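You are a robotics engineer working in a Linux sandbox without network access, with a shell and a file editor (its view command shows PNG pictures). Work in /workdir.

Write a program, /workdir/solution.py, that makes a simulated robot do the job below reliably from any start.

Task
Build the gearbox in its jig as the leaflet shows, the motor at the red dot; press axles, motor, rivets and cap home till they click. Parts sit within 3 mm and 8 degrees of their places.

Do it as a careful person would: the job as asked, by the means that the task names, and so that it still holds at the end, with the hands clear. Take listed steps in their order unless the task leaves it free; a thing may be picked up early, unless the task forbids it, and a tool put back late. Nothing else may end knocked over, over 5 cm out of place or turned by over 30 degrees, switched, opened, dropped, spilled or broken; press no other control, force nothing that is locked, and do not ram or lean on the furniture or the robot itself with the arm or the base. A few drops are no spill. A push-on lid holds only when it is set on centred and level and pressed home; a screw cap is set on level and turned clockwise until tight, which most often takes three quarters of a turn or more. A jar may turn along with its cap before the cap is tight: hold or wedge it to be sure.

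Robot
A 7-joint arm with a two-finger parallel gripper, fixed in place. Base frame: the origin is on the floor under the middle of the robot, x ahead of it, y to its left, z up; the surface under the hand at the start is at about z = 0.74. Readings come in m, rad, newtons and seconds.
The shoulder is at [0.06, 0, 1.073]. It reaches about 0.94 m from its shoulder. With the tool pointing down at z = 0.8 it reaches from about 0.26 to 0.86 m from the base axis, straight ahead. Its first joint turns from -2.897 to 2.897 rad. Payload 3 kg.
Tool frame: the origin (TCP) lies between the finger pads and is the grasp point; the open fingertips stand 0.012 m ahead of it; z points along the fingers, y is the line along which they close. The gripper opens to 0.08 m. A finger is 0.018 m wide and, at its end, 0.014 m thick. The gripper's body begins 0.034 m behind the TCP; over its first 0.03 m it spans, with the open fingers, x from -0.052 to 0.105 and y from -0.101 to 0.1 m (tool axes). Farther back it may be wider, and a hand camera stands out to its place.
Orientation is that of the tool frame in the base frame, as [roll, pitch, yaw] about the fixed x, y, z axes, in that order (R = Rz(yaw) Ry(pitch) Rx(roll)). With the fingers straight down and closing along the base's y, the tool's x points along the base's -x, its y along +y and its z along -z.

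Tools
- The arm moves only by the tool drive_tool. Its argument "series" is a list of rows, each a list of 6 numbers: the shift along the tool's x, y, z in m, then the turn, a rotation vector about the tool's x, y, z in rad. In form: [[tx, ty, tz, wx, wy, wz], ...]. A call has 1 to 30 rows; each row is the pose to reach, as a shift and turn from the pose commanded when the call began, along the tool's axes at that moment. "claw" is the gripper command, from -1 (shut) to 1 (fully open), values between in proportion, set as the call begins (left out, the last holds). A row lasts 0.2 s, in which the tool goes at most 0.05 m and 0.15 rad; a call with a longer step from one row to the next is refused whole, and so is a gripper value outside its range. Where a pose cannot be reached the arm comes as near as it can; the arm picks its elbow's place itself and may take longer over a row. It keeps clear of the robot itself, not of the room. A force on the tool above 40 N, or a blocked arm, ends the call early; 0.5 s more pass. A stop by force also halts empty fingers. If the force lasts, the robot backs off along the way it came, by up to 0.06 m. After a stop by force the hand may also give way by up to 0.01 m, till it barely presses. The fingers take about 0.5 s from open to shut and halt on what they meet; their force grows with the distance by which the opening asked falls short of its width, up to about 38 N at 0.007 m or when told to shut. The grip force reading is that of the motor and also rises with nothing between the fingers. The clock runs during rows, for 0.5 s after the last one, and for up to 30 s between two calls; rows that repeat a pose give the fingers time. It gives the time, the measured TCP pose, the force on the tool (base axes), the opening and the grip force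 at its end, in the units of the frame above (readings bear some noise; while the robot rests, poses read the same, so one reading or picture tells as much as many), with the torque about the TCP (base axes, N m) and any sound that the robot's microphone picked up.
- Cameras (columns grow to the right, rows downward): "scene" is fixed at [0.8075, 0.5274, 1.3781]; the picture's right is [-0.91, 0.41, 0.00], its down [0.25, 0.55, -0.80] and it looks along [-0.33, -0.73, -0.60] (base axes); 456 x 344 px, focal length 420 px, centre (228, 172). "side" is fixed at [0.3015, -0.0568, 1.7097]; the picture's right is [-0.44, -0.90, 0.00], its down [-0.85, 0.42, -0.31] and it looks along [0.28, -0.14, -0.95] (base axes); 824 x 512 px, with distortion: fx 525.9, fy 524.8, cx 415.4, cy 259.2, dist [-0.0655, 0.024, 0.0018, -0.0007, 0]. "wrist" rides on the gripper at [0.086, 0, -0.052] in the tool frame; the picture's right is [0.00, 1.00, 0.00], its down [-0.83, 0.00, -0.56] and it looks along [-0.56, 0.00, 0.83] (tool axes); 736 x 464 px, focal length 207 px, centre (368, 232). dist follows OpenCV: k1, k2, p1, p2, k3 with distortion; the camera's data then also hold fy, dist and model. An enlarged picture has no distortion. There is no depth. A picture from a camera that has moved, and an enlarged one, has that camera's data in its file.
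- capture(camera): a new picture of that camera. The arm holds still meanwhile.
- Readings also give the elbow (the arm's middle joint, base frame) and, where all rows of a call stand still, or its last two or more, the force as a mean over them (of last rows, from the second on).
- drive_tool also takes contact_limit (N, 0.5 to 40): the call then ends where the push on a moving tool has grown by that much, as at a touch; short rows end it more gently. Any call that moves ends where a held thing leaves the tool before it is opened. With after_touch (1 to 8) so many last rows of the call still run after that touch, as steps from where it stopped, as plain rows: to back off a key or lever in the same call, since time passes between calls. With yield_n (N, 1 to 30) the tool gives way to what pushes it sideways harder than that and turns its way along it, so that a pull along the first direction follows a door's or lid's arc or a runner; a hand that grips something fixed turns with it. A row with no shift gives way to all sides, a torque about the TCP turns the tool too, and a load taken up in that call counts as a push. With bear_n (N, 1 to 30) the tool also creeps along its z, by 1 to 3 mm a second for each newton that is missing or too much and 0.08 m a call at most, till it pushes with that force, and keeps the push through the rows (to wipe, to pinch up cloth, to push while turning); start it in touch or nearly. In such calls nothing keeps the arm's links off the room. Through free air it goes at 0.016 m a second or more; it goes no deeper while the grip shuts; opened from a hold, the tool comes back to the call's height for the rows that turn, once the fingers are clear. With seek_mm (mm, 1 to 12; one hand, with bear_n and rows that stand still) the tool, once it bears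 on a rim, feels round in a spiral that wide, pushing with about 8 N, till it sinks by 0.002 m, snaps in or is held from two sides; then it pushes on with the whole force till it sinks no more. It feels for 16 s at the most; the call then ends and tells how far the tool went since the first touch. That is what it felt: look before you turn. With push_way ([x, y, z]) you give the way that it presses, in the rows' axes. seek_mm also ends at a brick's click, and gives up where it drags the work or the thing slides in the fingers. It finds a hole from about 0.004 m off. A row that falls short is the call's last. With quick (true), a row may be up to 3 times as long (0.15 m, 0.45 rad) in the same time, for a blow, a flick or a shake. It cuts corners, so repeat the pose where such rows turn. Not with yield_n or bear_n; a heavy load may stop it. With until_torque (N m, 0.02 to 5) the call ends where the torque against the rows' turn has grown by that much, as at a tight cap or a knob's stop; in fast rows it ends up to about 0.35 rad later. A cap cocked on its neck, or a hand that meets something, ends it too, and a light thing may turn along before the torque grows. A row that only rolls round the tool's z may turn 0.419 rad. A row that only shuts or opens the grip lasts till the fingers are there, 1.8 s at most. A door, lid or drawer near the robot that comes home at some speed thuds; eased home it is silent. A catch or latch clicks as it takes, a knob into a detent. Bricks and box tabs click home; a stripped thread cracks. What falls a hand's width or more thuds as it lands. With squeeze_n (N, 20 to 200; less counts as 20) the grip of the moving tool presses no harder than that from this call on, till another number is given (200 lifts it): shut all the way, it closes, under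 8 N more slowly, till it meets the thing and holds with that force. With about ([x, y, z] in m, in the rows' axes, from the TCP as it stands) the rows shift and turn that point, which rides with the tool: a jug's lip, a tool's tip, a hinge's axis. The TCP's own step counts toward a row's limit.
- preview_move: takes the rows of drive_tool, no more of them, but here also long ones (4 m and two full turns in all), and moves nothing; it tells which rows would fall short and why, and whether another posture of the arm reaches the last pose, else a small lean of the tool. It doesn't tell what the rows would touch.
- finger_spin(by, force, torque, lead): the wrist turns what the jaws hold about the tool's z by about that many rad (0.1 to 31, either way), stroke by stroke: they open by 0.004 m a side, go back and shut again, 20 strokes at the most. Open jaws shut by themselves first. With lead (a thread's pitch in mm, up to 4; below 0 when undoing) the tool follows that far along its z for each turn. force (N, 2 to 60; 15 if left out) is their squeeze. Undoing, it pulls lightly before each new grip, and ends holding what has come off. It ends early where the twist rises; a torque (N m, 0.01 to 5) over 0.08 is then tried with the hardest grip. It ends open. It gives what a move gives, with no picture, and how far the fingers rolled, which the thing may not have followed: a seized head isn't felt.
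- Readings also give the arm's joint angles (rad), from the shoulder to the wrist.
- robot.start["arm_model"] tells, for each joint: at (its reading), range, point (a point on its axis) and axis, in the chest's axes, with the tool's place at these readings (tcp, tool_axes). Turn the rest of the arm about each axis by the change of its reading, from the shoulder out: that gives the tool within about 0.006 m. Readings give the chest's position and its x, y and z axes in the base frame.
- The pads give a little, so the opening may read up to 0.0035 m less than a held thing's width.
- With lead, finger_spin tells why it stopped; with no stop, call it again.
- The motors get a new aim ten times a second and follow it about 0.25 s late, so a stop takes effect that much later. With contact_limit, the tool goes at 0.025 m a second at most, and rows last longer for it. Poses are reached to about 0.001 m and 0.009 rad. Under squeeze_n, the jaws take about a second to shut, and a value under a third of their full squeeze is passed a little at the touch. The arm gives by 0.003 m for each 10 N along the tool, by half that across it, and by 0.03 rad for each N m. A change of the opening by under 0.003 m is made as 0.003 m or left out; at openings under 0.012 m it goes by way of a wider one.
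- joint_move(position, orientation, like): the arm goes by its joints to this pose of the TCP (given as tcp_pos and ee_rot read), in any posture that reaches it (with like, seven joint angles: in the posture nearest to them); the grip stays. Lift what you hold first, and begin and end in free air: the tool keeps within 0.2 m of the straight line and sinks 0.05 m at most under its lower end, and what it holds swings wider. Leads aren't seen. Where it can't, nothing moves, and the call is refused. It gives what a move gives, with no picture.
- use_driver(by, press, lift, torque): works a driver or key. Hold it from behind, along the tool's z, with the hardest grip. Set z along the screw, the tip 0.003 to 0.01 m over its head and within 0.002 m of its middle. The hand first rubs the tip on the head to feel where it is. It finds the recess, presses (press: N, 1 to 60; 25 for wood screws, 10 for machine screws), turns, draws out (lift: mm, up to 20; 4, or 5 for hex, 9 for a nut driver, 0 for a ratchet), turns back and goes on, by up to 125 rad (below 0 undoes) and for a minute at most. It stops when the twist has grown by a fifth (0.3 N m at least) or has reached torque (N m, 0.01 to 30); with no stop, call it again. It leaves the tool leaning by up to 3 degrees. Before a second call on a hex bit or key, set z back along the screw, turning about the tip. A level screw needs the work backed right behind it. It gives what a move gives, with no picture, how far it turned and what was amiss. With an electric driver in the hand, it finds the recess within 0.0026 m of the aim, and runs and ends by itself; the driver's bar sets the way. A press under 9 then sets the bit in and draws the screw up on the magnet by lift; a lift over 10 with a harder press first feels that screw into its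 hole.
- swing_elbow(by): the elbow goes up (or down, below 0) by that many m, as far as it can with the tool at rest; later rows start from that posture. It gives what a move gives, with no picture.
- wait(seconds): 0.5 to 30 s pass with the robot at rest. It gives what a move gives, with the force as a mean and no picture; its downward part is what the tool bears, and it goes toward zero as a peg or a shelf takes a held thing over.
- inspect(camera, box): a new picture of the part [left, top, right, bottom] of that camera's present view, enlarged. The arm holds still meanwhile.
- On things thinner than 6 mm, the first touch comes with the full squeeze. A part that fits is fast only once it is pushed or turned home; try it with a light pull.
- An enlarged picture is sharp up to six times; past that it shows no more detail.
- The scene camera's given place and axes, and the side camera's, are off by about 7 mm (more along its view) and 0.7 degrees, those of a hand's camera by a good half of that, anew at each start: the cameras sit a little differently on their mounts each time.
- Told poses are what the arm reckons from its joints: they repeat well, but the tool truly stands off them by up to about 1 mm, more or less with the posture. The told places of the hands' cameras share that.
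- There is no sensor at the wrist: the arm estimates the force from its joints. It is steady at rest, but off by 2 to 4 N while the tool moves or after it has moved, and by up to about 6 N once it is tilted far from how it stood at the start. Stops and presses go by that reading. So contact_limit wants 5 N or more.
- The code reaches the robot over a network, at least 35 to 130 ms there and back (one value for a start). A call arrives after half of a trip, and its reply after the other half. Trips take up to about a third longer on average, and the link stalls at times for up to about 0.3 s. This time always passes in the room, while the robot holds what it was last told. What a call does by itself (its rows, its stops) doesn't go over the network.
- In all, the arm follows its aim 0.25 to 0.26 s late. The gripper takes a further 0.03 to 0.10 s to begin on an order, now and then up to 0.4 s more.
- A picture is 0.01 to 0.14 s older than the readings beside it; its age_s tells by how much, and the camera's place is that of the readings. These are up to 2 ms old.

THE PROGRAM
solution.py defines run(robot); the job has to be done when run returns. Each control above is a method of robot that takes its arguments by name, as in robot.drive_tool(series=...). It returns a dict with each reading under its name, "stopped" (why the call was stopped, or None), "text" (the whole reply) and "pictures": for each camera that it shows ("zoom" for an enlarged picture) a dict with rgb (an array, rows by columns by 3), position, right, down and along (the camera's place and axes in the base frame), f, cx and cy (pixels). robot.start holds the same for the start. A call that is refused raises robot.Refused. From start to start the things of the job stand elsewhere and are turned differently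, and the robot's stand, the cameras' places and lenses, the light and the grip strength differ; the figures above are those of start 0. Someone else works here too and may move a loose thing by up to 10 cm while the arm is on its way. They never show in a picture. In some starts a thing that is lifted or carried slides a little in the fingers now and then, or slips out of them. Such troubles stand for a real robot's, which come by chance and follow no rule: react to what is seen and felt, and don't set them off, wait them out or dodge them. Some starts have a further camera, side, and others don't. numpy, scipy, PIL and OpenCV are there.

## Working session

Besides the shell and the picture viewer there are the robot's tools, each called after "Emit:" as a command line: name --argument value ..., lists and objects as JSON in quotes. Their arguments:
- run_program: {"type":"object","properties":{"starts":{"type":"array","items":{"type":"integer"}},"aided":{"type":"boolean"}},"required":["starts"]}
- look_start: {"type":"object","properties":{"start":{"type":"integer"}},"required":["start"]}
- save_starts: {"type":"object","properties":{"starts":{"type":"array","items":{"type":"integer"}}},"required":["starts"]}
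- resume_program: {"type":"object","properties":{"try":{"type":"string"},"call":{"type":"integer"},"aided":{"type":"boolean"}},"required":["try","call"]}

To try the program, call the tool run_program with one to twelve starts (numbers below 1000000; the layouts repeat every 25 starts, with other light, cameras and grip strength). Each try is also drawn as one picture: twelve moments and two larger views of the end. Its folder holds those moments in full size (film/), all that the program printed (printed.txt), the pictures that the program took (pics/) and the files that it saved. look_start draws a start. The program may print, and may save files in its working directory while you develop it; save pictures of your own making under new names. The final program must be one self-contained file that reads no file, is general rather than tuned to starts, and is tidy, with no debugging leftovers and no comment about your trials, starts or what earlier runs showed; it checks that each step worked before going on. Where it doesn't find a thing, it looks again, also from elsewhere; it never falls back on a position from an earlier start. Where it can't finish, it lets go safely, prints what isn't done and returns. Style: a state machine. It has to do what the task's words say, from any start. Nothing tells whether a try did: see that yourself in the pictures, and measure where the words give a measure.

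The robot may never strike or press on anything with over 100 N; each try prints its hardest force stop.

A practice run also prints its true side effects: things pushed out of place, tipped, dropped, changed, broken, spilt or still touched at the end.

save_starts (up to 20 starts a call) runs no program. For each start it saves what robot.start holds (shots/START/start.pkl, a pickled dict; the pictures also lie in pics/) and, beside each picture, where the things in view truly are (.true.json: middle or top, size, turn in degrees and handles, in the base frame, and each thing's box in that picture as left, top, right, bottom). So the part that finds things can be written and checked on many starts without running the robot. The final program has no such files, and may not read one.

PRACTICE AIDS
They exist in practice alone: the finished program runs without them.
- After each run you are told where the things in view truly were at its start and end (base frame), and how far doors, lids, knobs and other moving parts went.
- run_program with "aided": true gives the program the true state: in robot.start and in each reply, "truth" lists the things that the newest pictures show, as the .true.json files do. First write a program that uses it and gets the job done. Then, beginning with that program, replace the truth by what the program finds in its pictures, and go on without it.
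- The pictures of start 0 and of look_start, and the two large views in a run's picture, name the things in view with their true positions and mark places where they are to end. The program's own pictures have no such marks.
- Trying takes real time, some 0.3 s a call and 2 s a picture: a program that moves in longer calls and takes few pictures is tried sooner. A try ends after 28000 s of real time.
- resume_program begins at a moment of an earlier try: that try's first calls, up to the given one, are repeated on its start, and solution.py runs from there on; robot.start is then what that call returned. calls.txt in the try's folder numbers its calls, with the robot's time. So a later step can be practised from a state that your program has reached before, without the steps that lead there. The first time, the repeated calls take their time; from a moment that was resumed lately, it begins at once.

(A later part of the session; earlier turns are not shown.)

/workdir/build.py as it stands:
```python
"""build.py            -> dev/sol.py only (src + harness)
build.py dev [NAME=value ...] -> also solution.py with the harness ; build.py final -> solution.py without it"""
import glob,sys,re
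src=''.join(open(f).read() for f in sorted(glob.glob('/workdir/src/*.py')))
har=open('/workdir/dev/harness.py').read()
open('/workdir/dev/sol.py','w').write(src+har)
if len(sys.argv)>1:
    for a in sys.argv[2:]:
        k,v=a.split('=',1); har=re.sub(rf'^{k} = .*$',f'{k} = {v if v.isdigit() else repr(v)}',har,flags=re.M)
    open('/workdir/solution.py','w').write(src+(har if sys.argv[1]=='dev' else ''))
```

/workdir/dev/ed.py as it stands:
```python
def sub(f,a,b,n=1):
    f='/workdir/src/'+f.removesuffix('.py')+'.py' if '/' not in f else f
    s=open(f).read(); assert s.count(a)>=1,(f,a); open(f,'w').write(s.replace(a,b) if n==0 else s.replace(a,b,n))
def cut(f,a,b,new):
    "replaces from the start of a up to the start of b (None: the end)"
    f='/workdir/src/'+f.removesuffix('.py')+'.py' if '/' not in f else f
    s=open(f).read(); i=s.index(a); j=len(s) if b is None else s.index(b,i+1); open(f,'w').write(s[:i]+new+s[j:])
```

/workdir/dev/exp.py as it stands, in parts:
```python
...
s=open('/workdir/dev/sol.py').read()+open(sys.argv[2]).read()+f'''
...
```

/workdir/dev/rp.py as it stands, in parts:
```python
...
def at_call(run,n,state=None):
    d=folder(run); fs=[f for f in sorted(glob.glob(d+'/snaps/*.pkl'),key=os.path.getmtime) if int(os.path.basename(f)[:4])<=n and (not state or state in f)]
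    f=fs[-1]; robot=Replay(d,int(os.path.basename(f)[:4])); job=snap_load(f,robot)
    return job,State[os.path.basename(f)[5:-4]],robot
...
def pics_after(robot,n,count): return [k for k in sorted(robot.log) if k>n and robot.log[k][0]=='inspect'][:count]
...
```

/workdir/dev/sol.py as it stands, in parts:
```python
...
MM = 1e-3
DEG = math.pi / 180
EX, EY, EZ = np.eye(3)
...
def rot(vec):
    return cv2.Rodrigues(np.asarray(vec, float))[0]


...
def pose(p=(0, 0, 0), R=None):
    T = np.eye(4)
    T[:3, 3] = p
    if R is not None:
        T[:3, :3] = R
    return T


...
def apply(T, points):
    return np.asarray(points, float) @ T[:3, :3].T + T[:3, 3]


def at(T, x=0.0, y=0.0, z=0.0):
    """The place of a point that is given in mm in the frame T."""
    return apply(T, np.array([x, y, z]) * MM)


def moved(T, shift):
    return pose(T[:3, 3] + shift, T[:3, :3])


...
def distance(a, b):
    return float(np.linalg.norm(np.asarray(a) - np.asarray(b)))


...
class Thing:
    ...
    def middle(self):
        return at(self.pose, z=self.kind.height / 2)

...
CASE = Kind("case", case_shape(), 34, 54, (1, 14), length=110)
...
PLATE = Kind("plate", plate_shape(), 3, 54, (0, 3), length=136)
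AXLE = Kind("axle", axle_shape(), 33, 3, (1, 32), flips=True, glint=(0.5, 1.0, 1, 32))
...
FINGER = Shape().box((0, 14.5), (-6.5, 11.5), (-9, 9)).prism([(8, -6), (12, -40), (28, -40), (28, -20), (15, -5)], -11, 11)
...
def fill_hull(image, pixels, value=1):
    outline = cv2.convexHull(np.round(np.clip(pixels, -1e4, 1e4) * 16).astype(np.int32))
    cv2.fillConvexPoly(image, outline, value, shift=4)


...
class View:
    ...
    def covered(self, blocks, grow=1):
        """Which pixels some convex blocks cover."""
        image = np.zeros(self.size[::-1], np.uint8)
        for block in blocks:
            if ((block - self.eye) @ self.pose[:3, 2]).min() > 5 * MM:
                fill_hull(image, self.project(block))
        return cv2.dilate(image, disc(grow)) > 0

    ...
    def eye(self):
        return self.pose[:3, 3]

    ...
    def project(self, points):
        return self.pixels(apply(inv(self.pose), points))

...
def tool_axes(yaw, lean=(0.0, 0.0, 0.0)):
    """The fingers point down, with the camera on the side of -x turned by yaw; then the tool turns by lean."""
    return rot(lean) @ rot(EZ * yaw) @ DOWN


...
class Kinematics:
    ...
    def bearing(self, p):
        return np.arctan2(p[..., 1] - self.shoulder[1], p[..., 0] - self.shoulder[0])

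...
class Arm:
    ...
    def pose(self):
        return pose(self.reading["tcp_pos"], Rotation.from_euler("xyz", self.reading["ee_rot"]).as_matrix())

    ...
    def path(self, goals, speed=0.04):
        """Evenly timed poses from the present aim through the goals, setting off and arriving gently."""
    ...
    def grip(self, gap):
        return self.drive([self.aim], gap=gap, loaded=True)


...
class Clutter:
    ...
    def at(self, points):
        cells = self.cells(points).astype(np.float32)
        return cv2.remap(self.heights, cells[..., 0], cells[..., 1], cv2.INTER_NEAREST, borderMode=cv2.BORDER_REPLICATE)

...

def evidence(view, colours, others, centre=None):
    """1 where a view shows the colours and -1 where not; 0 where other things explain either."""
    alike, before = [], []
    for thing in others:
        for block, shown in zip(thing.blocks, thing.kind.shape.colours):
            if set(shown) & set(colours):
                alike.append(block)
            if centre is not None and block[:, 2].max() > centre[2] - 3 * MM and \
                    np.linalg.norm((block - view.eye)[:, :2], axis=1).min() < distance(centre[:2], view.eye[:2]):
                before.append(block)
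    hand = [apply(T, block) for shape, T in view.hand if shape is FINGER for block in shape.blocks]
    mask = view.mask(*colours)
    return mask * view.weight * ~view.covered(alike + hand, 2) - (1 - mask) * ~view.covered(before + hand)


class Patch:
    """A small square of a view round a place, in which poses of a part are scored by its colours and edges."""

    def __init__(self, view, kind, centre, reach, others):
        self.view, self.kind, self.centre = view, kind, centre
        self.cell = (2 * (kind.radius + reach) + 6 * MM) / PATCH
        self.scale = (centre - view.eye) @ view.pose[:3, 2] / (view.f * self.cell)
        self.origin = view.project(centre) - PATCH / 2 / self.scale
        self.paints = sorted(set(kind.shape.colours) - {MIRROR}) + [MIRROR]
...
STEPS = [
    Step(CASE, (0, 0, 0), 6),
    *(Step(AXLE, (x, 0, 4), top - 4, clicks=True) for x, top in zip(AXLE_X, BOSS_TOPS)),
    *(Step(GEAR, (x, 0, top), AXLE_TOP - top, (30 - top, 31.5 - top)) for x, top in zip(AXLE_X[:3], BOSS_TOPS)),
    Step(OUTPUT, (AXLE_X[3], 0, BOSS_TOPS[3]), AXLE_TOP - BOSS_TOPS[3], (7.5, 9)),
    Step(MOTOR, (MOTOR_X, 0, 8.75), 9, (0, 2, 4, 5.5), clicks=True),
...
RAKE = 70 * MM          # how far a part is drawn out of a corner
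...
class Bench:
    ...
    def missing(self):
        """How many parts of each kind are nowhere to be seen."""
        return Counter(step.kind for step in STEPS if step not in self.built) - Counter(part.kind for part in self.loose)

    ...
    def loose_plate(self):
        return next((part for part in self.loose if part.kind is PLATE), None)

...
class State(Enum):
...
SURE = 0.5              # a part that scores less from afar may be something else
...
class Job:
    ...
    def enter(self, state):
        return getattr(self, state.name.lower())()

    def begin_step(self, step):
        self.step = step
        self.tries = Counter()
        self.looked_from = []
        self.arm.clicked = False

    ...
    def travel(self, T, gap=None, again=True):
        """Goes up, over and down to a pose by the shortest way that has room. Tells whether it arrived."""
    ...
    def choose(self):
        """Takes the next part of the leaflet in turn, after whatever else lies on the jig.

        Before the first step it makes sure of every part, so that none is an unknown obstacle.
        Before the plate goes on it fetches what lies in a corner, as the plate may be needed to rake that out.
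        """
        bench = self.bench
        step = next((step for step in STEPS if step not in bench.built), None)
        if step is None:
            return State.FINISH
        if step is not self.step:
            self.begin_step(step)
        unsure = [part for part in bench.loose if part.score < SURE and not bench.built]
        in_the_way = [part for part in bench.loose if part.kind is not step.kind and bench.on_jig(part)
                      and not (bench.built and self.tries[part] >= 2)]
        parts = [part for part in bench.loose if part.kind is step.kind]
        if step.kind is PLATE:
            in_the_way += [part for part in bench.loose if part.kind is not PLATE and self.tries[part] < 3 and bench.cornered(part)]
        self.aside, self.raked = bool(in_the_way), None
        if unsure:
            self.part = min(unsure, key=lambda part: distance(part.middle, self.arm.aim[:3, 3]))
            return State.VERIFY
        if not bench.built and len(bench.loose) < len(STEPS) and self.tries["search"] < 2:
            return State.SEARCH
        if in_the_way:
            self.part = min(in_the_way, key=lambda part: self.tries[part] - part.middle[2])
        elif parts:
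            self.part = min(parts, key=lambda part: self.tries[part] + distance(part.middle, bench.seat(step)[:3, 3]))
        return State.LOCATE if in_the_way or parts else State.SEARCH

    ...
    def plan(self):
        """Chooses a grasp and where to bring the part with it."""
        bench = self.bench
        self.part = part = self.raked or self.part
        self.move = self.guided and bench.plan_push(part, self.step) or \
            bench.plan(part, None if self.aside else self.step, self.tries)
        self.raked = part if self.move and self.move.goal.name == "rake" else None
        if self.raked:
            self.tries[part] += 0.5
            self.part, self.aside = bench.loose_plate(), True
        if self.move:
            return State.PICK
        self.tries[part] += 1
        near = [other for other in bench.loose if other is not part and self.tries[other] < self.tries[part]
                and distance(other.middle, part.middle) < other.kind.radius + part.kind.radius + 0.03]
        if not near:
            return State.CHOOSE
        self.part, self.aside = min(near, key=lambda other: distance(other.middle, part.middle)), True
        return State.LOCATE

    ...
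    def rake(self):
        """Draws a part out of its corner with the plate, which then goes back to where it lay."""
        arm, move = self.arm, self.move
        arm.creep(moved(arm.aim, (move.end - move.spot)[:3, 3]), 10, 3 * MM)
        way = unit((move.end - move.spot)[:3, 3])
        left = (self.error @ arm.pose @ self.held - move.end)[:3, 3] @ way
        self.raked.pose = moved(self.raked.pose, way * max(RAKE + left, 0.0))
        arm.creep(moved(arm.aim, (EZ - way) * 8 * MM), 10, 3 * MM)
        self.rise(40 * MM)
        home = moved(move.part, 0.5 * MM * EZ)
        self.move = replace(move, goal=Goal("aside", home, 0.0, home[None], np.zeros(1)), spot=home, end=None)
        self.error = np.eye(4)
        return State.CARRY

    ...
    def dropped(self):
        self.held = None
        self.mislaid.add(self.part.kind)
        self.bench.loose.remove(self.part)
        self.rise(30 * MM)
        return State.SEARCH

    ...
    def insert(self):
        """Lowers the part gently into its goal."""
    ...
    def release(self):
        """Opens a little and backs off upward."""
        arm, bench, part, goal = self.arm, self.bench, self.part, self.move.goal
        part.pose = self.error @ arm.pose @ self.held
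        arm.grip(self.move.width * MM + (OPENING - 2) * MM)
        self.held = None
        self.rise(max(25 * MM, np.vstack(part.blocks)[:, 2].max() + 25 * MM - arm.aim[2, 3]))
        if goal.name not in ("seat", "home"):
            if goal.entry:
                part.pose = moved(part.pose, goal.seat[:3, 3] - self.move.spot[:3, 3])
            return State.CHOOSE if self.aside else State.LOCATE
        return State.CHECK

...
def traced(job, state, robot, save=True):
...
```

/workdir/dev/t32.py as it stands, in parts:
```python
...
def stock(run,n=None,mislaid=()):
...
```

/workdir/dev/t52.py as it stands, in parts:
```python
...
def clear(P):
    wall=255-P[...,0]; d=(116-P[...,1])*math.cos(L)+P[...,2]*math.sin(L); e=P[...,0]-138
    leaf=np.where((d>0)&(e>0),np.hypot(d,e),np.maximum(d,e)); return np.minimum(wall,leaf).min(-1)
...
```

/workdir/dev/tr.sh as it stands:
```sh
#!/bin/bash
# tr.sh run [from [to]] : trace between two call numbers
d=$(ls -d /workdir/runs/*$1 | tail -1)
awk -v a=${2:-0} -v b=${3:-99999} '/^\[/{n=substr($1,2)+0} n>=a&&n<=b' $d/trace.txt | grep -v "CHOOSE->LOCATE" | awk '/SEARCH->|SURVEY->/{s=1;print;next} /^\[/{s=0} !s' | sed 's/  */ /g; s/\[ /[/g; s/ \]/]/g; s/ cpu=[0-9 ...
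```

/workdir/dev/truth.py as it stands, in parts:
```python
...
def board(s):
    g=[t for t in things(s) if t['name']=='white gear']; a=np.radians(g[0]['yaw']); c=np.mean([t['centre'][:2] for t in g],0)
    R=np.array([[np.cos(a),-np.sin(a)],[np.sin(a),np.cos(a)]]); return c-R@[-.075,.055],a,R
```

```bash
cd /workdir && python - <<'E'
import sys; sys.path.insert(0,'/workdir/dev')
from ed import *
sub('j_job','''        unsure = [part for part in bench.loose if part.score < SURE and not bench.built]
''','''        stocktaking = step.kind in (CASE, PLATE)
        unsure = [part for part in bench.loose if part.score < SURE and stocktaking]
''')
sub('j_job','''        if not bench.built and len(bench.loose) < len(STEPS) and self.tries["search"] < 2:''','''        if stocktaking and bench.missing() and self.tries["search"] < 2:''')
sub('j_job','''        Before the first step it makes sure of every part, so that none is an unknown obstacle.
        Before the plate goes on it fetches what lies in a corner, as the plate may be needed to rake that out.
''','''        Before the case and before the plate it makes sure of every part, so that none is an unknown obstacle.
        Before the plate it also fetches what lies in a corner, as the plate may be needed to rake that out.
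''')
sub('j_job','''        if goal.name not in ("seat", "home"):
            if goal.entry:''','''        if self.raked:
            self.part, self.raked, self.aside = self.raked, None, self.raked.kind is not self.step.kind
            return State.LOCATE
        if goal.name not in ("seat", "home"):
            if goal.entry:''')
sub('j_job','''        self.raked.pose = moved(self.raked.pose, way * max(RAKE + left, 0.0))
''','''        self.raked.pose = moved(self.raked.pose, way * max(RAKE + left - 10 * MM, 0.0))
''')
E
python build.py; python dev/an.py 023_start15 | cut -c1-900;  W=260 dev/tr.sh 023_start15 60 200 | head -50; cat dev/t32.py; cat src/d_view.py | sed -n 1,206p
```

```text
== 023_start15 
26 case: L26(.75 t0) seat0.1,0/0 CARRY36>SEARCH SEARCH42 L60(.78 t4) seat0.9,12/16 
79 axle: L79(.62 t0) seat0.0,0/0 CARRY89>SEARCH SEARCH95 L113(.39 t90)>CHOOSE L117(.41 t90)>CHOOSE L121(.38 t90)>SEARCH SEARCH125 L143(.46 t90)>CHOOSE L147(.57 t90)>CHOOSE L151(.67 t0) seat0.0,0/0 P16 * L173(.61 t0) seat0.0,0/0 P16 * L198(.59 t0) seat0.0,0/0 P16 * L223(.40 t90)>SEARCH SEARCH227 SEARCH245 L263(.26 t90)>CHOOSE L267(.51 t90)>CHOOSE L271(.10 t0)>CHOOSE L275(.52 t90)>SEARCH SEARCH280 L298(.53 t86) aside16.2,16/16 pick302>LOCATE[met=0.49 gap=34.9] L312(.29 t86)>SEARCH SEARCH316 L334(.47 t90) noplan 
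341 rivet: L341(.87 t113) aside12.7,0/0 
355 axle: L355(.51 t82) aside20.7,15/15 pick362>LOCATE[met=0.40 gap=36.0] L372(.37 t82)>SEARCH SEARCH376 L394(.37 t90)>CHOOSE L398(.37 t58) aside20.1,9/9 pick402>LOCATE[met=0.39 gap=30.0] L409(.37 t62) lying12.4,0/28 pick413>LOCATE[met=0.55 gap=10.0] L421(.49 t62)>SEARCH SEARCH426 L445(.48 t90) noplan 
449 plate: L449(.57 t0) upright3.6,0/0 
463 axle: L463(.14 t90)>SEARCH SEARCH467
[60] LOCATE->PLAN case b=[-242.79 -123.22 29.65] t4 t=120
 fit case met=0.86 d=[-0.21 0.56 2.5] r=[-4.38 -0.69 -0.25]
 fit case met=0.78 d=[-0.15 0.12 1.04] r=[-0.57 -0.3 -0.12]
[64] PLAN->PICK case b=[-242.79 -123.22 29.65] t4 goal=seat cost=0.9 w=54.0 rough=False tilt 12->16 lift=0.0 mid=[18.34 -0. 4.6] t=120
[64] PICK->CARRY case b=[-242.79 -123.22 29.65] t4 gap=53.2 t=137
 fit case met=0.82 d=[-1.53 -1. 0.02] r=[-0.17 -0.01 -0.01]
[70] CARRY->ALIGN case b=[-242.79 -123.22 29.65] t4 t=140
[71] ALIGN->INSERT case b=[-274.56 -99.99 41.01] t0 seat[0.54 15.94 0.16] t=142
 register met=0.87 d=[1.27 1.02 -0.01] r=-0.04
 hand 0.81 0.87 0.86 0.53 0.57 0.52 0.81 0.81 d=[-0.21 0.09 -0.37] r=[0.3 0.18 0.16]
[74] INSERT->RELEASE case b=[-274.56 -99.99 41.01] t0 seat[0.54 15.94 0.16] t=144
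[75] RELEASE->CHECK case b=[-275.07 -99.77 25.28] t0 seat[0.43 0.22 0.13] t=147
[77] CHECK->CHOOSE case b=[-275.05 -100.2 25.07] t0 seat[0. 0. 0.] t=147
 register met=0.90 d=[0.97 1.13 -0.12] r=-0.03
 fit case met=0.85 d=[0.12 0.44 -0.25] r=[-0.11 -0.03 -0.03]
[79] LOCATE->PLAN axle b=[-125.85 -58.17 22.68] t0 t=154
 identify axle score=0.62 d=[-0.02 -0.23 0.18] tilt=0
[83] PLAN->PICK axle b=[-125.85 -58.17 22.68] t0 goal=seat cost=0.0 w=3.0 rough=False tilt 0->0 lift=0.0 mid=[-0. -0. 17.5] t=154
[83] PICK->CARRY axle b=[-125.85 -58.17 22.68] t0 gap=1.6 t=166
 fit axle met=0.89 d=[0.04 0.32 -0.03] r=[0.02 0.01 -0.]
[89] CARRY->SEARCH axle b=[-125.85 -58.17 22.68] t0 t=179
 #90 [] row 7: the held thing left th p=[423.8 597.6 820.5] F=[-1. -2. -0.] 
 #93 joint_move None q=[0.69 0.15 0.03 2.19 -0. 0.81 0.]
[95] SEARCH->CHOOSE axle b=[-125.85 -58.17 22.68] t0 axle[-90 -58 22]; axle[-54 -58 23]; axle[-18 -58 22]; plate[85 -181 11]; output gear[109 54 21].90; white gear[-125 55 20].76; white gear[-76 55 20].75; white gear[-25 56 18].73; roller[98 -113 4].92; cap[-1
[113] LOCATE->CHOOSE axle b=[-338.39 -105.97 34.09] t90 t=210
 register met=0.77 d=[-0.04 0.27 -0.15] r=-0.03
 identify axle score=0.39 d=[-0.69 -0.44 -14.25] tilt=63
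[117] LOCATE->CHOOSE axle b=[-240.61 -71.88 27.03] t90 t=217
 register met=0.86 d=[0.4 -0.99 -0.13] r=-0.04
 identify axle score=0.41 d=[-17.13 5.9 -5.98] tilt=57
[121] LOCATE->SEARCH axle b=[-359.41 -74.23 13.23] t90 t=226
 identify axle score=0.38 d=[10.88 -5.28 -3.79] tilt=99
[125] SEARCH->CHOOSE axle b=[-359.41 -74.23 13.23] t90 axle[-90 -58 22]; axle[-54 -58 23]; axle[-18 -58 22]; plate[85 -181 11]; output gear[109 54 21].90; white gear[-125 55 20].76; white gear[-76 55 20].75; white gear[-25 56 18].73; roller[98 -113 4].92; cap[
[143] LOCATE->CHOOSE axle b=[-409.32 -100.8 8.34] t90 t=261
 identify axle score=0.46 d=[-9.31 17.13 -0.81] tilt=89
[147] LOCATE->CHOOSE axle b=[-424.75 -182.91 7.97] t90 t=270
 identify axle score=0.57 d=[2.5 1.03 -1.25] tilt=97
[151] LOCATE->PLAN axle b=[-91.36 -58.28 22.87] t0 t=277
 identify axle score=0.67 d=[-1.16 0.76 0.37] tilt=0
[155] PLAN->PICK axle b=[-91.36 -58.28 22.87] t0 goal=seat cost=0.0 w=3.0 rough=False tilt 0->0 lift=0.0 mid=[0. 0. 17.5] t=277
[155] PICK->CARRY axle b=[-91.36 -58.28 22.87] t0 gap=1.6 t=291
 fit axle met=0.89 d=[1.07 -0.71 -0.05] r=[0.09 0.08 -0.]
[161] CARRY->ALIGN axle b=[-91.36 -58.28 22.87] t0 t=294
[162] ALIGN->INSERT axle b=[-305.4 -100.58 44.66] t0 seat[0.51 16.1 0.14] t=296
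 register met=0.75 d=[-0.21 -0.53 -0.05] r=0.04
 hand 0.72 0.83 0.78 0.77 0.70 0.63 0.63 0.70 d=[0.13 -0.03 0.32] r=[0.24 0.33 -0.]
[165] INSERT->PRESS axle b=[-305.4 -100.58 44.66] t0 seat[0.51 16.1 0.14] t=298
[166] PRESS->RELEASE axle b=[-305.4 -100.58 44.66] t0 seat[0.51 16.1 0.14] t=302
 #167 [] p=[419.7 600.1 786.7] F=[-3. -1. 12.] 
 #168 [] snap p=[419.6 599.8 785.8] F=[-2. -2. 16.] 
from t30 import *
sol._quiet[0]=1
def stock(run,n=None,mislaid=()):
    job,first=survey(run); b=job.bench
    if n: job,vs=survey(run,n); b=job.bench
    else: vs=first
    job.first_views=first; job.mislaid=set(mislaid); t=time.time()
    job.take_stock(vs,(2, 7, 12, 18, 25, 33, 41, 50) if n else (5,11,17,25))
    f=lambda p:f"{np.round(apply(inv(b.board.pose), p.middle) / MM).astype(int)}".replace('  ',' ')
    print(run,n,f'{time.time()-t:.0f}s',' '.join(f"{p.kind.name[:3]}{f(p) if p.score<.5 or p.kind in (MOTOR,AXLE) else ''}{p.score:.2f}" for p in b.loose if p.score<1),'| spare',' '.join(f'{k.name[:3]}{f(v[0]) if k in (MOTOR,AXLE) else ""}{v[0].score:.2f}' for k,v in b.spares.items() if v))
    return job,vs
if __name__=='__main__':
    for s in (0,1,2,5,8,11): stock(f'020_start{s}')
    job,vs=stock('020_start1',140,[AXLE])
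    tile([np.uint8(v.rgb[:,:,::-1]*np.where(v.unchanged(o,job.bench.floor+.008),.4,1)[...,None]) for v,o in list(zip(vs,job.first_views))[2:6]],2)
# ---------------------------------------------------------------- pictures and model fitting

# The usual ln(red / green), ln(blue / green) and brightness of each colour, then how widely each varies.
COLOURS = (
    ("mat", -0.83, -0.10, 65, 0.22, 0.13, 0.55),
    ("mat", -0.42, -0.10, 75, 0.13, 0.08, 0.40),
    ("beige", 0.11, -0.26, 130, 0.07, 0.08, 0.42),
    ("beige", 0.15, -0.32, 55, 0.08, 0.09, 0.35),
    ("pale", 0.02, -0.08, 160, 0.07, 0.07, 0.40),
    ("dark", 0.0, -0.03, 38, 0.15, 0.11, 0.42),
    ("sky", -0.27, 0.11, 144, 0.08, 0.07, 0.35),
    ("orange", 0.73, -1.15, 170, 0.17, 0.35, 0.50),
    ("red", 1.15, -0.10, 150, 0.35, 0.17, 0.50),
    ("yellow", 0.18, -1.35, 165, 0.09, 0.35, 0.45),
    ("brass", 0.25, -0.75, 140, 0.08, 0.20, 0.50),
    ("blue", -0.55, 0.59, 130, 0.20, 0.18, 0.50),
    ("green", -0.88, -0.68, 95, 0.25, 0.16, 0.45))
BOARD_RGB = (160, 144, 113)


def chroma(rgb):
    """Logarithms of red and of blue over green, and the brightness."""
    logs = np.log(rgb.astype(np.float32) + 4)
    return logs[..., 0] - logs[..., 1], logs[..., 2] - logs[..., 1], rgb.max(-1)


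def fill_hull(image, pixels, value=1):
    outline = cv2.convexHull(np.round(np.clip(pixels, -1e4, 1e4) * 16).astype(np.int32))
    cv2.fillConvexPoly(image, outline, value, shift=4)


def disc(radius):
    return cv2.getStructuringElement(cv2.MORPH_ELLIPSE, (2 * round(radius) + 1,) * 2)


class View:
    """One picture with the camera that took it."""

    def __init__(self, picture):
        self.rgb = picture["rgb"]
        self.size = self.rgb.shape[1::-1]
        self.f = picture["f"]
        self.centre = np.array([picture["cx"], picture["cy"]]) - 0.5
        axes = np.column_stack([picture["right"], picture["down"], picture["along"]])
        self.told = pose(picture["position"], Rotation.from_matrix(axes).as_matrix())
        self.pose = self.told
        self.hand = []
        self.gains = np.ones(3, np.float32)
        self.weight = np.float32(1)     # how much each pixel counts in the search for parts

    @cached_property
    def light(self):
        return cv2.GaussianBlur((self.rgb.astype(np.float32) / 255) ** 2.2, (0, 0), 0.7)

    @cached_property
    def labels(self):
        red, blue, bright = chroma(cv2.GaussianBlur(self.rgb.astype(np.float32), (0, 0), 0.9) * self.gains)
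        level = np.log(bright + 1)
        return np.argmin([((red - r) / dr) ** 2 + ((blue - b) / db) ** 2 + ((level - math.log(v)) / dv) ** 2
                          + 2 * math.log(dr * db * dv) for _, r, b, v, dr, db, dv in COLOURS], 0).astype(np.uint8)

    def mask(self, *colours):
        return np.array([row[0] in colours for row in COLOURS], np.float32)[self.labels]

    def covered(self, blocks, grow=1):
        """Which pixels some convex blocks cover."""
        image = np.zeros(self.size[::-1], np.uint8)
        for block in blocks:
            if ((block - self.eye) @ self.pose[:3, 2]).min() > 5 * MM:
                fill_hull(image, self.project(block))
        return cv2.dilate(image, disc(grow)) > 0

    @property
    def eye(self):
        return self.pose[:3, 3]

    def pixels(self, in_camera):
        return self.f * in_camera[..., :2] / np.maximum(in_camera[..., 2:], 1e-4) + self.centre

    def project(self, points):
        return self.pixels(apply(inv(self.pose), points))

    def rays(self, pixels):
        flat = (np.asarray(pixels, float) - self.centre) / self.f
        return np.concatenate([flat, np.ones_like(flat[..., :1])], -1) @ self.pose[:3, :3].T

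    def on_level(self, pixels, z):
        rays = self.rays(pixels)
        return self.eye + rays * ((z - self.eye[2]) / np.minimum(rays[..., 2:], -1e-3))

    def holds(self, pixels, margin=2):
        return ((pixels > margin) & (pixels < np.array(self.size) - 1 - margin)).all(-1)

    def unchanged(self, earlier, z):
        """Which pixels look as they did in an earlier view from the same place."""
        pixels = np.dstack(np.meshgrid(*map(np.arange, self.size)))
        then = sample(earlier.light, earlier.project(self.on_level(pixels, z)))
        then *= np.median(self.light[::4, ::4] / (then[::4, ::4] + 1e-4), axis=(0, 1))
        least, most = cv2.erode(then, disc(2)) / 1.25 - 0.004, cv2.dilate(then, disc(2)) * 1.25 + 0.004
        return cv2.erode(np.uint8(((self.light > least) & (self.light < most)).all(-1)), disc(1)) > 0


def sample(image, pixels):
    pixels = np.ascontiguousarray(pixels, np.float32)
    return cv2.remap(image, pixels[..., 0], pixels[..., 1], cv2.INTER_LINEAR, borderMode=cv2.BORDER_REPLICATE)


def seen_edges(view, shape, T, others=(), camera=None, hand=True):
    """The edge points of a shape at T that a view shows, with their pixels and their normals there."""
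    camera = view.pose if camera is None else camera
    eye = apply(inv(T), camera[:3, 3])
    points, tangents = shape.edges(eye)
    to_camera = inv(camera) @ T
    pixels = view.pixels(apply(to_camera, points))
    keep = view.holds(pixels, 4) & ~shape.hides(points, eye)
    for other, place in itertools.chain(view.hand if hand else (), others):
        relative = inv(place) @ T
        keep[keep] = ~other.hides(apply(relative, points[keep]), apply(relative, eye), 0.2 * MM)
    points, pixels = points[keep], pixels[keep]
    along = view.pixels(apply(to_camera, points + 1e-4 * tangents[keep])) - pixels
    length = np.linalg.norm(along, axis=1)
    keep = length > 0.25 * 1e-4 * view.f / np.linalg.norm(eye - points, axis=1)
    return points[keep], pixels[keep], (along / length[:, None])[keep][:, ::-1] * (1, -1)


def edge_peaks(view, pixels, normals, reach, count=4):
    """The strongest edges along each normal: their offsets in pixels, and their strengths from 0 to 1."""
    step = max(0.5, reach / 24)
    offsets = np.arange(-math.ceil(reach / step) - 2, math.ceil(reach / step) + 3) * step
    line = pixels[:, None] + offsets[None, :, None] * normals[:, None]
    across = (normals[:, ::-1] * (1, -1))[:, None]
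    colour = sum(sample(view.light, line + side * across) for side in (-2, -1, 0, 1, 2)) / 5
    colour = cv2.GaussianBlur(colour, (5, 1), 0.9)
    change = np.linalg.norm(colour[:, 2:] - colour[:, :-2], axis=2) / min(step, 1.0)
    level = colour[:, 1:-1].mean(2) + 1e-4
    relative = change / (2.2 * (level + 0.08 * level ** 0.55))
    left, middle, right = change[:, :-2], change[:, 1:-1], change[:, 2:]
    height = np.where((middle >= left) & (middle > right), relative[:, 1:-1], 0)
    best = np.argsort(-height, axis=1)[:, :count]
    left, middle, right, height = (np.take_along_axis(a, best, 1) for a in (left, middle, right, height))
    shift = 0.5 * (left - right) / np.minimum(left - 2 * middle + right, -1e-6)
    floor = 0.035 + 1.5 * np.percentile(relative, 25)
    strength = height ** 3 / (height ** 3 + floor ** 3) * (0.7 + 0.3 * height / (height.max(1, keepdims=True) + 1e-6))
    return offsets[best + 2] + np.clip(shift, -1, 1) * step, strength


def fit_edges(scene, start, spread, widths):
    """Fits parameters so that model edges meet picture edges.

    scene(x) lists (view, shape, pose, others, camera pose); start and spread are the prior; widths are
    the search widths in mm, round by round. Returns the parameters and the share of edges that were met.
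    """
    x = np.array(start, float)
    spread = np.asarray(spread, float)
    met = 0.0
    for width in widths:
        items = scene(x)
        probes = [scene(x + 1e-5 * e) for e in np.eye(len(x))]
        groups = []
        for k, (view, shape, T, others, camera) in enumerate(items):
            points, pixels, normals = seen_edges(view, shape, T, others, camera)
            if len(points) < 4:
                continue
            scale = view.f * MM / np.median(apply(inv(camera) @ T, points)[:, 2])
            sigma = max(width * scale, 1.0)
            slopes = [((view.pixels(apply(inv(p[k][4]) @ p[k][2], points)) - pixels) * normals).sum(1) / 1e-5
                      for p in probes]
            groups.append((np.column_stack(slopes), *edge_peaks(view, pixels, normals, 2.5 * sigma),
                           np.full(len(points), sigma)))
        if not groups:
            return x, 0.0
        J, peaks, strength, sigma = (np.concatenate(g) for g in zip(*groups))
        step = np.zeros(len(x))
        for _ in range(4):
            miss = peaks - (J @ step)[:, None]
            likely = strength * np.exp(-0.5 * (miss / sigma[:, None]) ** 2)
            weights = likely / (likely.sum(1, keepdims=True) + 0.25)
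            total = weights.sum(1) / sigma ** 2
            A = J.T @ (J * total[:, None]) + np.diag(spread ** -2.0)
            b = J.T @ ((weights * peaks).sum(1) / sigma ** 2) + (start - x) / spread ** 2
            step = np.linalg.solve(A, b)
        x = x + step
        met = float(likely.max(1).mean())
    return x, met


def fit_pose(views, kind, T, spread, widths, others=(), axes=np.eye(3)):
    """Fits a thing's pose; spread is the prior in mm and degrees, along and about the axes.

    How large a thing looks tells its distance only to a hundredth, so a lone camera may move along its view.
    A gear's teeth are fitted too, but how they stand is no part of its pose.
    """
    centre = at(T, z=kind.height / 2)
    spread = np.r_[np.array(spread[:3]) * MM, np.array(spread[3:]) * DEG,
                   0.01 if len(views) == 1 else 1e-6, 5 * DEG if kind.toothed else 1e-6]

    def placed(x):
        return pose(centre + axes @ x[:3], rot(axes @ x[3:6])) @ moved(T, -centre)

    def scene(x):
        return [(v, kind.toothed or kind.shape, placed(x) @ flat_pose(0, 0, 0, x[7]), others,
                 moved(v.pose, x[6] * (centre - v.eye))) for v in views]

    x, met = max((fit_edges(scene, np.r_[np.zeros(7), phase * DEG], spread, widths)
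                  for phase in np.arange(0, max(kind.pitch, 1), 3.34)), key=second)
    return placed(x), met
```

```bash
cd /workdir/dev && cat pv.py; python - <<'E'
from rp import *
job,st,robot=at_call('023_start15',95,'SEARCH')
print(pics_after(robot,95,14))
E
python pv.py 023_start15 99 101 115 117 119 121
```

```text
"pv.py run call...: the pictures of these calls (or the next picture after), brightened"
from rp import *
d=folder(sys.argv[1]); R=Replay(d,0); ims=[]
for n in map(int,sys.argv[2:]):
    k=min(k for k in R.files if k>=n); im=cv2.imread(R.files[k]); g=min(3,190/np.percentile(im,95))
    im=np.uint8(np.clip(im*g,0,255)); cv2.putText(im,str(k),(5,25),0,0.8,(0,255,255),2); ims.append(im)
tile(ims,min(3,len(ims)) if len(ims)!=4 else 2,w=560 if len(ims)>4 else 700)
[97, 99, 101, 103, 105, 107, 109, 111, 113, 115, 117, 119, 121, 123]
```

View /workdir/m.png

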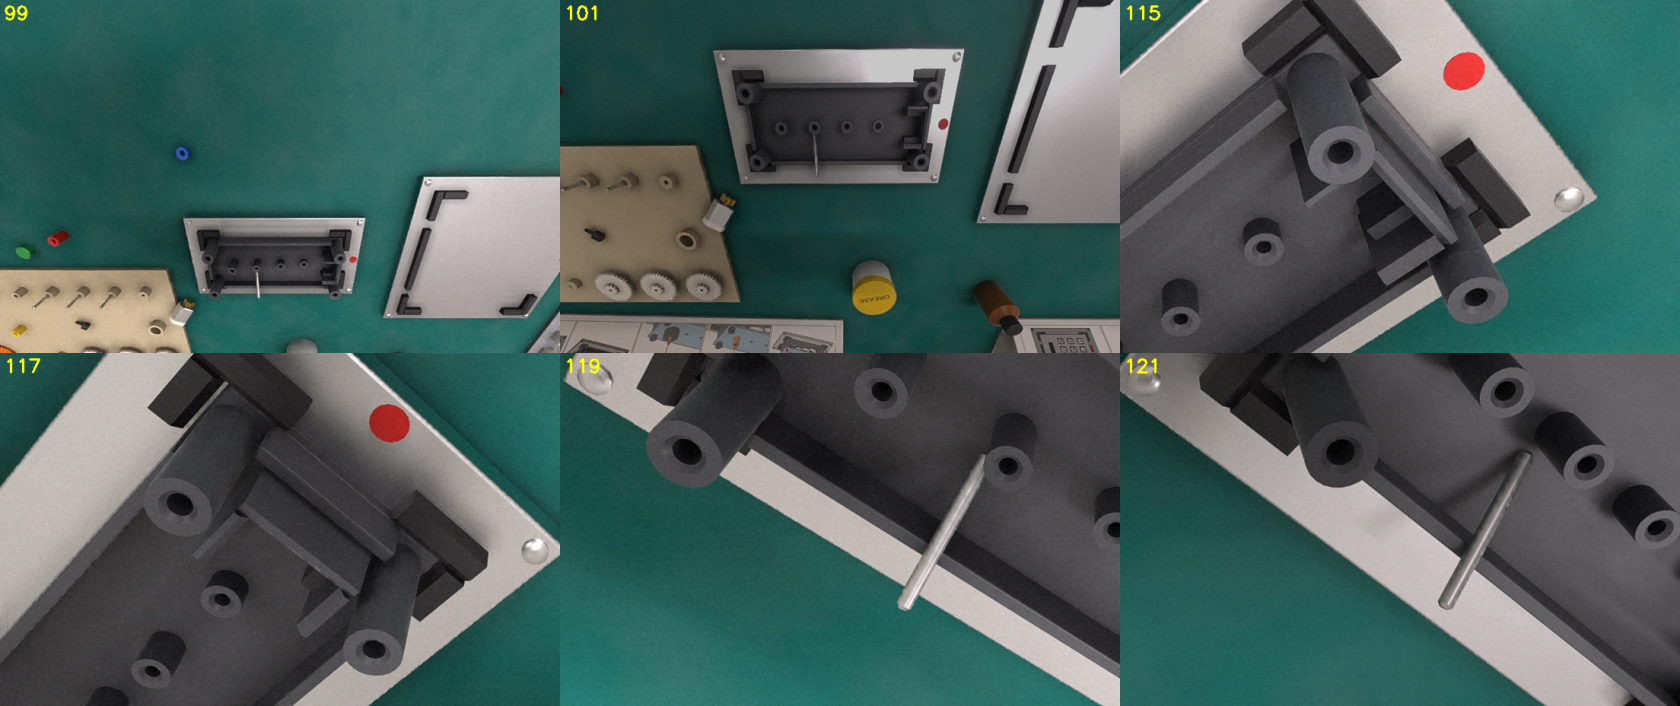

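```bash
cd /workdir/dev && cat t29.py fv.py; cd ..; grep -E -A3 "^\[[0-9]+\] (LOCATE|VERIFY)->[A-Z]+ axle" runs/0{19,20,21,22,23}_*/trace.txt | grep -E "identify axle" | grep -vE "tilt=(0|180|[0-9])$" | awk '{print $1,$4,$NF}' | sed 's/runs\///; s/\/trace.txt-//' | awk '{a[$1]=a[$1]" "substr($2,8)"/"substr($3,6)} END{for(k in a) print k,a[k]}' | sort
```

```text
from dims import *
def locates(pattern,kinds):
    for d in sorted(glob.glob('/workdir/runs/'+pattern)):
        run=os.path.basename(d)
        for l in open(d+'/trace.txt'):
            m=re.match(r'\[(\d+)\] LOCATE->\w+ (.*?) b=',l)
            if m and any(k in m[2] for k in kinds):
                job,st,robot=at_call(run,int(m[1]),'LOCATE'); ks=pics_after(robot,robot.n,2)
                if len(ks)==2: yield run,int(m[1]),job,[view_at(job,robot,k) for k in ks]
if __name__=='__main__':
    ims=[]
    for run,n,job,vs in locates(sys.argv[1],sys.argv[2:]):
        p=job.part; t=time.time(); sol._quiet[0]+=1; sc,T=ib(p.kind,p.middle,vs,job.bench.things(p),job.bench.floor,p.pose); sol._quiet[0]-=1
        print(run,n,f'{sc:.2f} tilt {tilt_of(T)/DEG:.0f} yz {T[2,1]:.2f} low {(apply(T,p.kind.shape.corners)[:,2].min()-job.bench.floor)/MM:.1f} {time.time()-t:.1f}s')
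        v=vs[0]; im=draw(v,p.kind,T,sc,[],''); c=v.project(at(T,z=p.kind.height/2)); r=int(v.f*1.25*p.kind.radius/distance(v.eye,p.middle))
        im=cv2.resize(cv2.getRectSubPix(im,(2*r,2*r),tuple(map(float,c))),(320,320)); cv2.putText(im,f'{run[9:]}:{n} {sc:.2f}',(5,20),0,0.6,(0,255,255),2); ims.append(im)
    tile(ims,5)
"fv.py run call[:STATE]...: replays that state offline and draws every fit"
from rp import *
ims=[]; rec=[]; base=sol.fit_pose
def hook(views,kind,T,spread,widths,others=(),**k):
    R,met=base(views,kind,T,spread,widths,others,**k)
    if not sol._quiet[0]: rec.append((views,kind,R,met,others))
    return R,met
sol.fit_pose=hook; ib=sol.identify
def hook2(kind,centre,views,others,*a,**k):
    s,T=ib(kind,centre,views,others,*a,**k); rec.append((views,kind,T,s,[o.solid for o in others])); return s,T
sol.identify=hook2
def draw(v,kind,T,met,others,label):
    g=min(3.5,200/np.percentile(v.rgb,96)); im=np.uint8(np.clip(v.rgb[:,:,::-1]*g,0,255)).copy()
    p,px,n=seen_edges(v,kind.shape,T,others)
    for u in px: cv2.circle(im,(int(round(u[0]*16)),int(round(u[1]*16))),12,(255,0,255),-1,cv2.LINE_AA,4)
    cv2.putText(im,f'{label} {kind.name} {met:.2f}',(5,25),0,0.8,(0,255,255),2); return im
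if __name__=='__main__':
    for a in sys.argv[2:]:
        n,_,s=a.partition(':'); rec=[]; job,st,robot=at_call(sys.argv[1],int(n),s or None)
        try: traced(job,st,robot,False)
        except Exception as e: print('stopped',repr(e))
        show_log()
        for views,kind,T,met,others in rec:
            for v in views: ims.append(draw(v,kind,T,met,others,a))
    tile(ims,3 if len(ims)>4 or len(ims)==3 else 2,w=int(os.environ.get('PW',620)))
020_start1  .31/96 .43/90 .26/90 .31/90
021_start3  .22/25 .09/77 .45/81 .37/86 .24/26 .39/89 .50/90 .43/92 .06/24 0.00/28 .19/20 0.01/26 .59/94 .60/90 .59/91 .58/93 .45/91 .41/89 .38/92 .47/96
021_start4  .55/91 .36/83 .41/90 .44/68 .53/84 .53/80 .52/93 .53/85 .48/85 .46/104 .51/89 .50/88 .52/90 .49/90 .55/90 .49/90 .57/86 .48/90
021_start6  .30/76 .30/59 .05/96 .33/90 .28/111 .29/87 .38/90 .36/53 .27/22 .54/90 .53/82 .54/84 .53/83 .32/46 .43/90 .32/41 .59/76 .19/86 0.17/87 0.02/28
021_start8  .47/49 .48/51 .51/57 .33/48 .11/77 .23/91 .59/71
023_start15  .39/63 .41/57 .38/99 .46/89 .57/97 .40/93 .26/58 .51/91 .10/49 .52/88 .53/86 .29/64 .47/90 .51/82 .37/68 .37/77 .37/58 .37/62 .49/91 .48/90 .14/30
023_start16  .22/65 .43/54 .40/90 .58/87 .78/114 .43/90 .35/87 .27/66 .61/89 .24/22 .39/29 .43/35 .33/65 .24/25 .26/22 .04/92 .42/110
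```

```bash
cd /workdir && python - <<'E'
import sys; sys.path.insert(0,'/workdir/dev')
from ed import *
cut('h_find','def evidence','class Patch','''def evidence(view, colours, others, centre=None):
    """1 where a view shows the colours and -1 where not; 0 where other things explain either."""
    blocks = [pair for thing in others for pair in zip(thing.blocks, thing.kind.shape.colours)]
    blocks.sort(key=lambda pair: pair[0][:, 2].max())
    alike = view.covered([block for block, _ in blocks], 2, [bool(set(shown) & set(colours)) for _, shown in blocks])
    before = [block for block, _ in blocks if centre is not None and block[:, 2].max() > centre[2] - 3 * MM
              and np.linalg.norm((block - view.eye)[:, :2], axis=1).min() < distance(centre[:2], view.eye[:2])]
    hand = view.covered([apply(T, block) for shape, T in view.hand if shape is FINGER for block in shape.blocks], 2)
    mask = view.mask(*colours)
    return (mask * view.weight * ~alike - (1 - mask) * ~view.covered(before)) * ~hand


''')
sub('d_view','''    def covered(self, blocks, grow=1):
        """Which pixels some convex blocks cover."""
        image = np.zeros(self.size[::-1], np.uint8)
        for block in blocks:
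            if ((block - self.eye) @ self.pose[:3, 2]).min() > 5 * MM:
                fill_hull(image, self.project(block))
''','''    def covered(self, blocks, grow=1, counted=itertools.repeat(True)):
        """Which pixels some convex blocks cover; one that is not counted hides those before it in the list."""
        image = np.zeros(self.size[::-1], np.uint8)
        for block, value in zip(blocks, counted):
            if ((block - self.eye) @ self.pose[:3, 2]).min() > 5 * MM:
                fill_hull(image, self.project(block), int(value))
''')
E
python build.py; cd dev; python fv.py 023_start15 117:LOCATE; python - <<'E'
from t32 import *
stock('023_start15',95,[AXLE])
E
cat exp.py; cat x5.py | head -30
```

```text
[117] LOCATE->PLAN axle b=[-256.828  -79.872   21.076] t56 q3=0.32 cpu=1.6 t=217
    register met=0.87 d=[ 0.148  0.067 -0.179] r=-0.08
    identify axle score=0.60 d=[-17.116   5.832  -5.948] tilt=56
023_start15 95 5s out0.90 whi0.76 whi0.75 whi0.73 rol0.92 cap0.99 red0.95 yel0.82 blu0.99 mot[-165 -29  9]0.56 riv0.61 riv0.60 riv0.51 axl[-268 -126  22]0.58 | spare axl[-257 -81  26]0.49
"exp.py snapshot file : solution.py = program + harness + the experiment(job, arm, robot) in file"
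import sys,subprocess
subprocess.run(['python','/workdir/build.py'])
s=open('/workdir/dev/sol.py').read()+open(sys.argv[2]).read()+f'''
def run(robot):
    robot = Recorder(robot, int(os.path.basename({sys.argv[1]!r})[:4])); job = snap_load({sys.argv[1]!r}, robot)
    try: experiment(job, job.arm, robot)
    except Exception: print(traceback.format_exc()[-700:])
    open('trace.txt', 'w').write('\\n'.join(_LOG) + '\\n'); pickle.dump(robot.log, open('log.pkl', 'wb'))
def P(arm, *a): r = arm.reading; print(*a, np.array(r['tcp_pos']) * 1000, np.array(r['force']), np.array(r['ft_torque']), r.get('heard') or '', str(r['stopped'] or '')[:30])
'''
open('/workdir/solution.py','w').write(s)
def experiment(job, arm, robot):
    np.set_printoptions(precision=1, suppress=True)
    part, move = job.part, job.move; kind = part.kind; z = kind.height / 2
    job.travel(moved(move.tool, EZ * 0.025), (move.width + OPENING) * MM)
    T = move.part
    for k, (squeeze, gap, dx, dz) in enumerate(TESTS):
        view = job.photo(apply(T, kind.shape.corners), 5 * MM)
        T1, met = _fit_pose([view], kind, T, (1.2, 1.2, 0.1, 0.3, 0.3, 3), (2, 1.2, 0.8, 0.5, 0.35, 0.25))
        if met < 0.5: print('gone', met); return
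        T = T1; tool = T @ inv(move.part) @ move.tool; ax = frame_along(-EZ, tool[:3, 0]); tool = moved(tool, ax @ (dx * MM, 0, -dz * MM))
        arm.move(moved(tool, EZ * 0.012), speed=0.01); arm.creep(tool, step=2 * MM)
        arm.drive([arm.aim], gap=gap * MM, loaded=True, squeeze_n=squeeze); g, f = arm.gap / MM, arm.reading['finger_force']
        mid = at(inv(arm.pose) @ T, z=z) / MM
        view = job.photo(apply(T, kind.shape.corners), 5 * MM)
        F, met = max((_fit_pose([view], kind, moved(T, EZ * up * MM), (0.4, 1, 2, 1, 1, 3), (1.2, 0.8, 0.5, 0.35, 0.25, 0.15), axes=ax) for up in (0, 2)), key=second)
        print(squeeze, gap, 'mid', mid, f'gap {g:.1f} force {f:.0f} met {met:.2f} d', (at(F, z=z) - at(T, z=z)) @ ax / MM, f'turn {np.linalg.norm(rotvec(F @ inv(T))) / DEG:.1f}')
        arm.grip((move.width + OPENING) * MM); job.rise(25 * MM)
```

View /workdir/m.png

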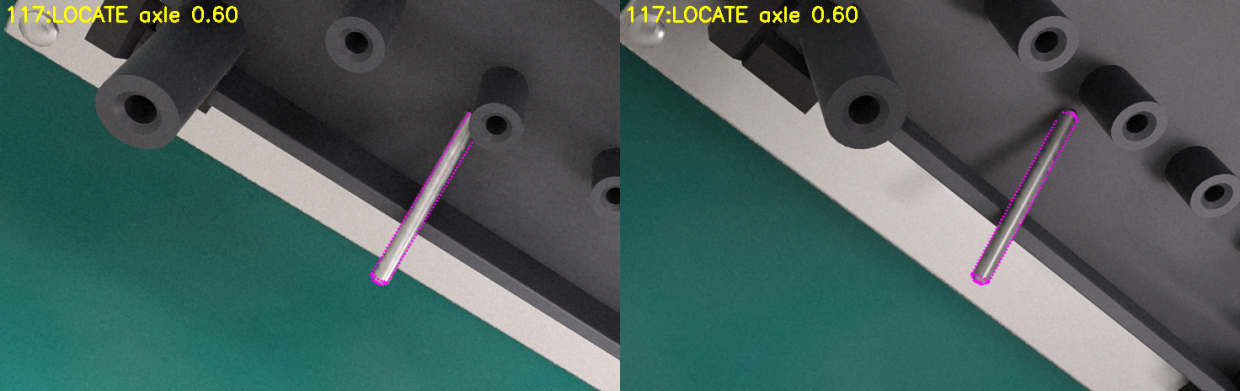

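```bash
cd /workdir && cat > dev/x9a.py <<'E'
def scatter(job, arm, robot, kind, places, stop):
    b = job.bench; os.makedirs('snaps', exist_ok=True)
    for place, tilt in places:
        job.part = min((p for p in b.loose if p.kind is kind), key=lambda p: p.middle[0]); job.aside = False; job.tries.clear(); job.raked = None
        job.step = next(s for s in STEPS if s.kind is kind and s not in b.built)
        state = State.LOCATE
        while state is not State.CARRY: state = job.enter(state)
        job.travel(pose(place, tool_axes(b.joints.bearing(place) + 2.0) @ rot(EY * tilt * DEG)))
        arm.grip(0.04); job.dropped()
    job.tries.clear(); state = State.SEARCH; job.step = None; job.begin_step(next(s for s in STEPS if s not in b.built))
    while state is not State.DONE:
        state = traced(job, state, robot)
        if len(b.built) >= stop and state is State.CHOOSE: state = State.FINISH
    print('built', len(b.built))
E
cat dev/x9a.py - > dev/x9.py <<'E'
def experiment(job, arm, robot):
    b = job.bench; B = b.board.pose
    scatter(job, arm, robot, AXLE, [(at(B, -100, -200, 70), 25), (at(B, 0, 5, 75), 25), (at(b.jig.pose, 5, 12, 75), 20), (at(b.loose_plate().pose, 0, 0, 60), 25)], 5)
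E
python dev/exp.py /workdir/runs/023_start19/snaps/0048_CHOOSE.pkl dev/x9.py
```

```text
(no output)
```

Emit:
resume_program --try "023_start19" --call 48

```text
start 19: the program ran to its end; ended at 1312 s after 391 calls; force stops 0; side effects: none; picture: runs/032_start19/film.png
truly, at the start (base frame, m): grey gear case middle [0.39, 0.061, 0.757], turned 32.0 degrees; white gear middle [0.775, -0.002, 0.758], turned -90.0 degrees; white gear middle [0.775, -0.052, 0.758], turned -90.0 degrees; white gear middle [0.775, -0.102, 0.758], turned -90.0 degrees; orange output gear middle [0.764, -0.218, 0.762], turned 81.0 degrees; long red sleeve middle [0.715, 0.088, 0.748], turned -89.0 degrees; middle yellow sleeve middle [0.641, -0.065, 0.752], turned -4.0 degrees; short blue sleeve middle [0.713, -0.085, 0.75], turned -111.0 degrees; blue top plate middle [0.442, -0.191, 0.75], turned -116.0 degrees; black feed roller middle [0.849, -0.308, 0.746], turned 177.0 degrees; small motor middle [0.699, -0.027, 0.754], turned -166.0 degrees; black push rivet middle [0.814, -0.319, 0.745], turned 95.0 degrees; black push rivet middle [0.414, -0.161, 0.745], turned 137.0 degrees; black push rivet middle [0.63, -0.29, 0.745], turned -156.0 degrees; black push rivet middle [0.703, -0.119, 0.751], turned -24.0 degrees; green shaft cap middle [0.525, -0.144, 0.744], turned 137.0 degrees
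truly, at the end (base frame, m): grey gear case middle [0.62, 0.148, 0.765], turned -90.0 degrees; white gear middle [0.775, -0.002, 0.758], turned -90.0 degrees; white gear middle [0.775, -0.052, 0.758], turned -90.0 degrees; white gear middle [0.775, -0.102, 0.758], turned -90.0 degrees; orange output gear middle [0.764, -0.218, 0.762], turned 81.0 degrees; long red sleeve middle [0.715, 0.088, 0.748], turned -89.0 degrees; middle yellow sleeve middle [0.641, -0.065, 0.752], turned -4.0 degrees; short blue sleeve middle [0.713, -0.085, 0.75], turned -111.0 degrees; blue top plate middle [0.442, -0.191, 0.75], turned -116.0 degrees; black feed roller middle [0.849, -0.308, 0.746], turned 177.0 degrees; steel axle middle [0.62, 0.154, 0.769], turned -90.0 degrees; steel axle middle [0.635, 0.13, 0.753], turned 173.0 degrees; steel axle middle [0.633, 0.148, 0.753], turned 169.0 degrees; steel axle middle [0.62, 0.178, 0.769], turned 136.0 degrees; small motor middle [0.699, -0.027, 0.754], turned -165.0 degrees; black push rivet middle [0.814, -0.319, 0.745], turned 95.0 degrees
Not built in: axle, axle, white gear, white gear, white gear, output gear, motor, red sleeve, yellow sleeve, blue sleeve, plate, rivet, rivet, rivet, rivet, roller, cap
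built 3
```

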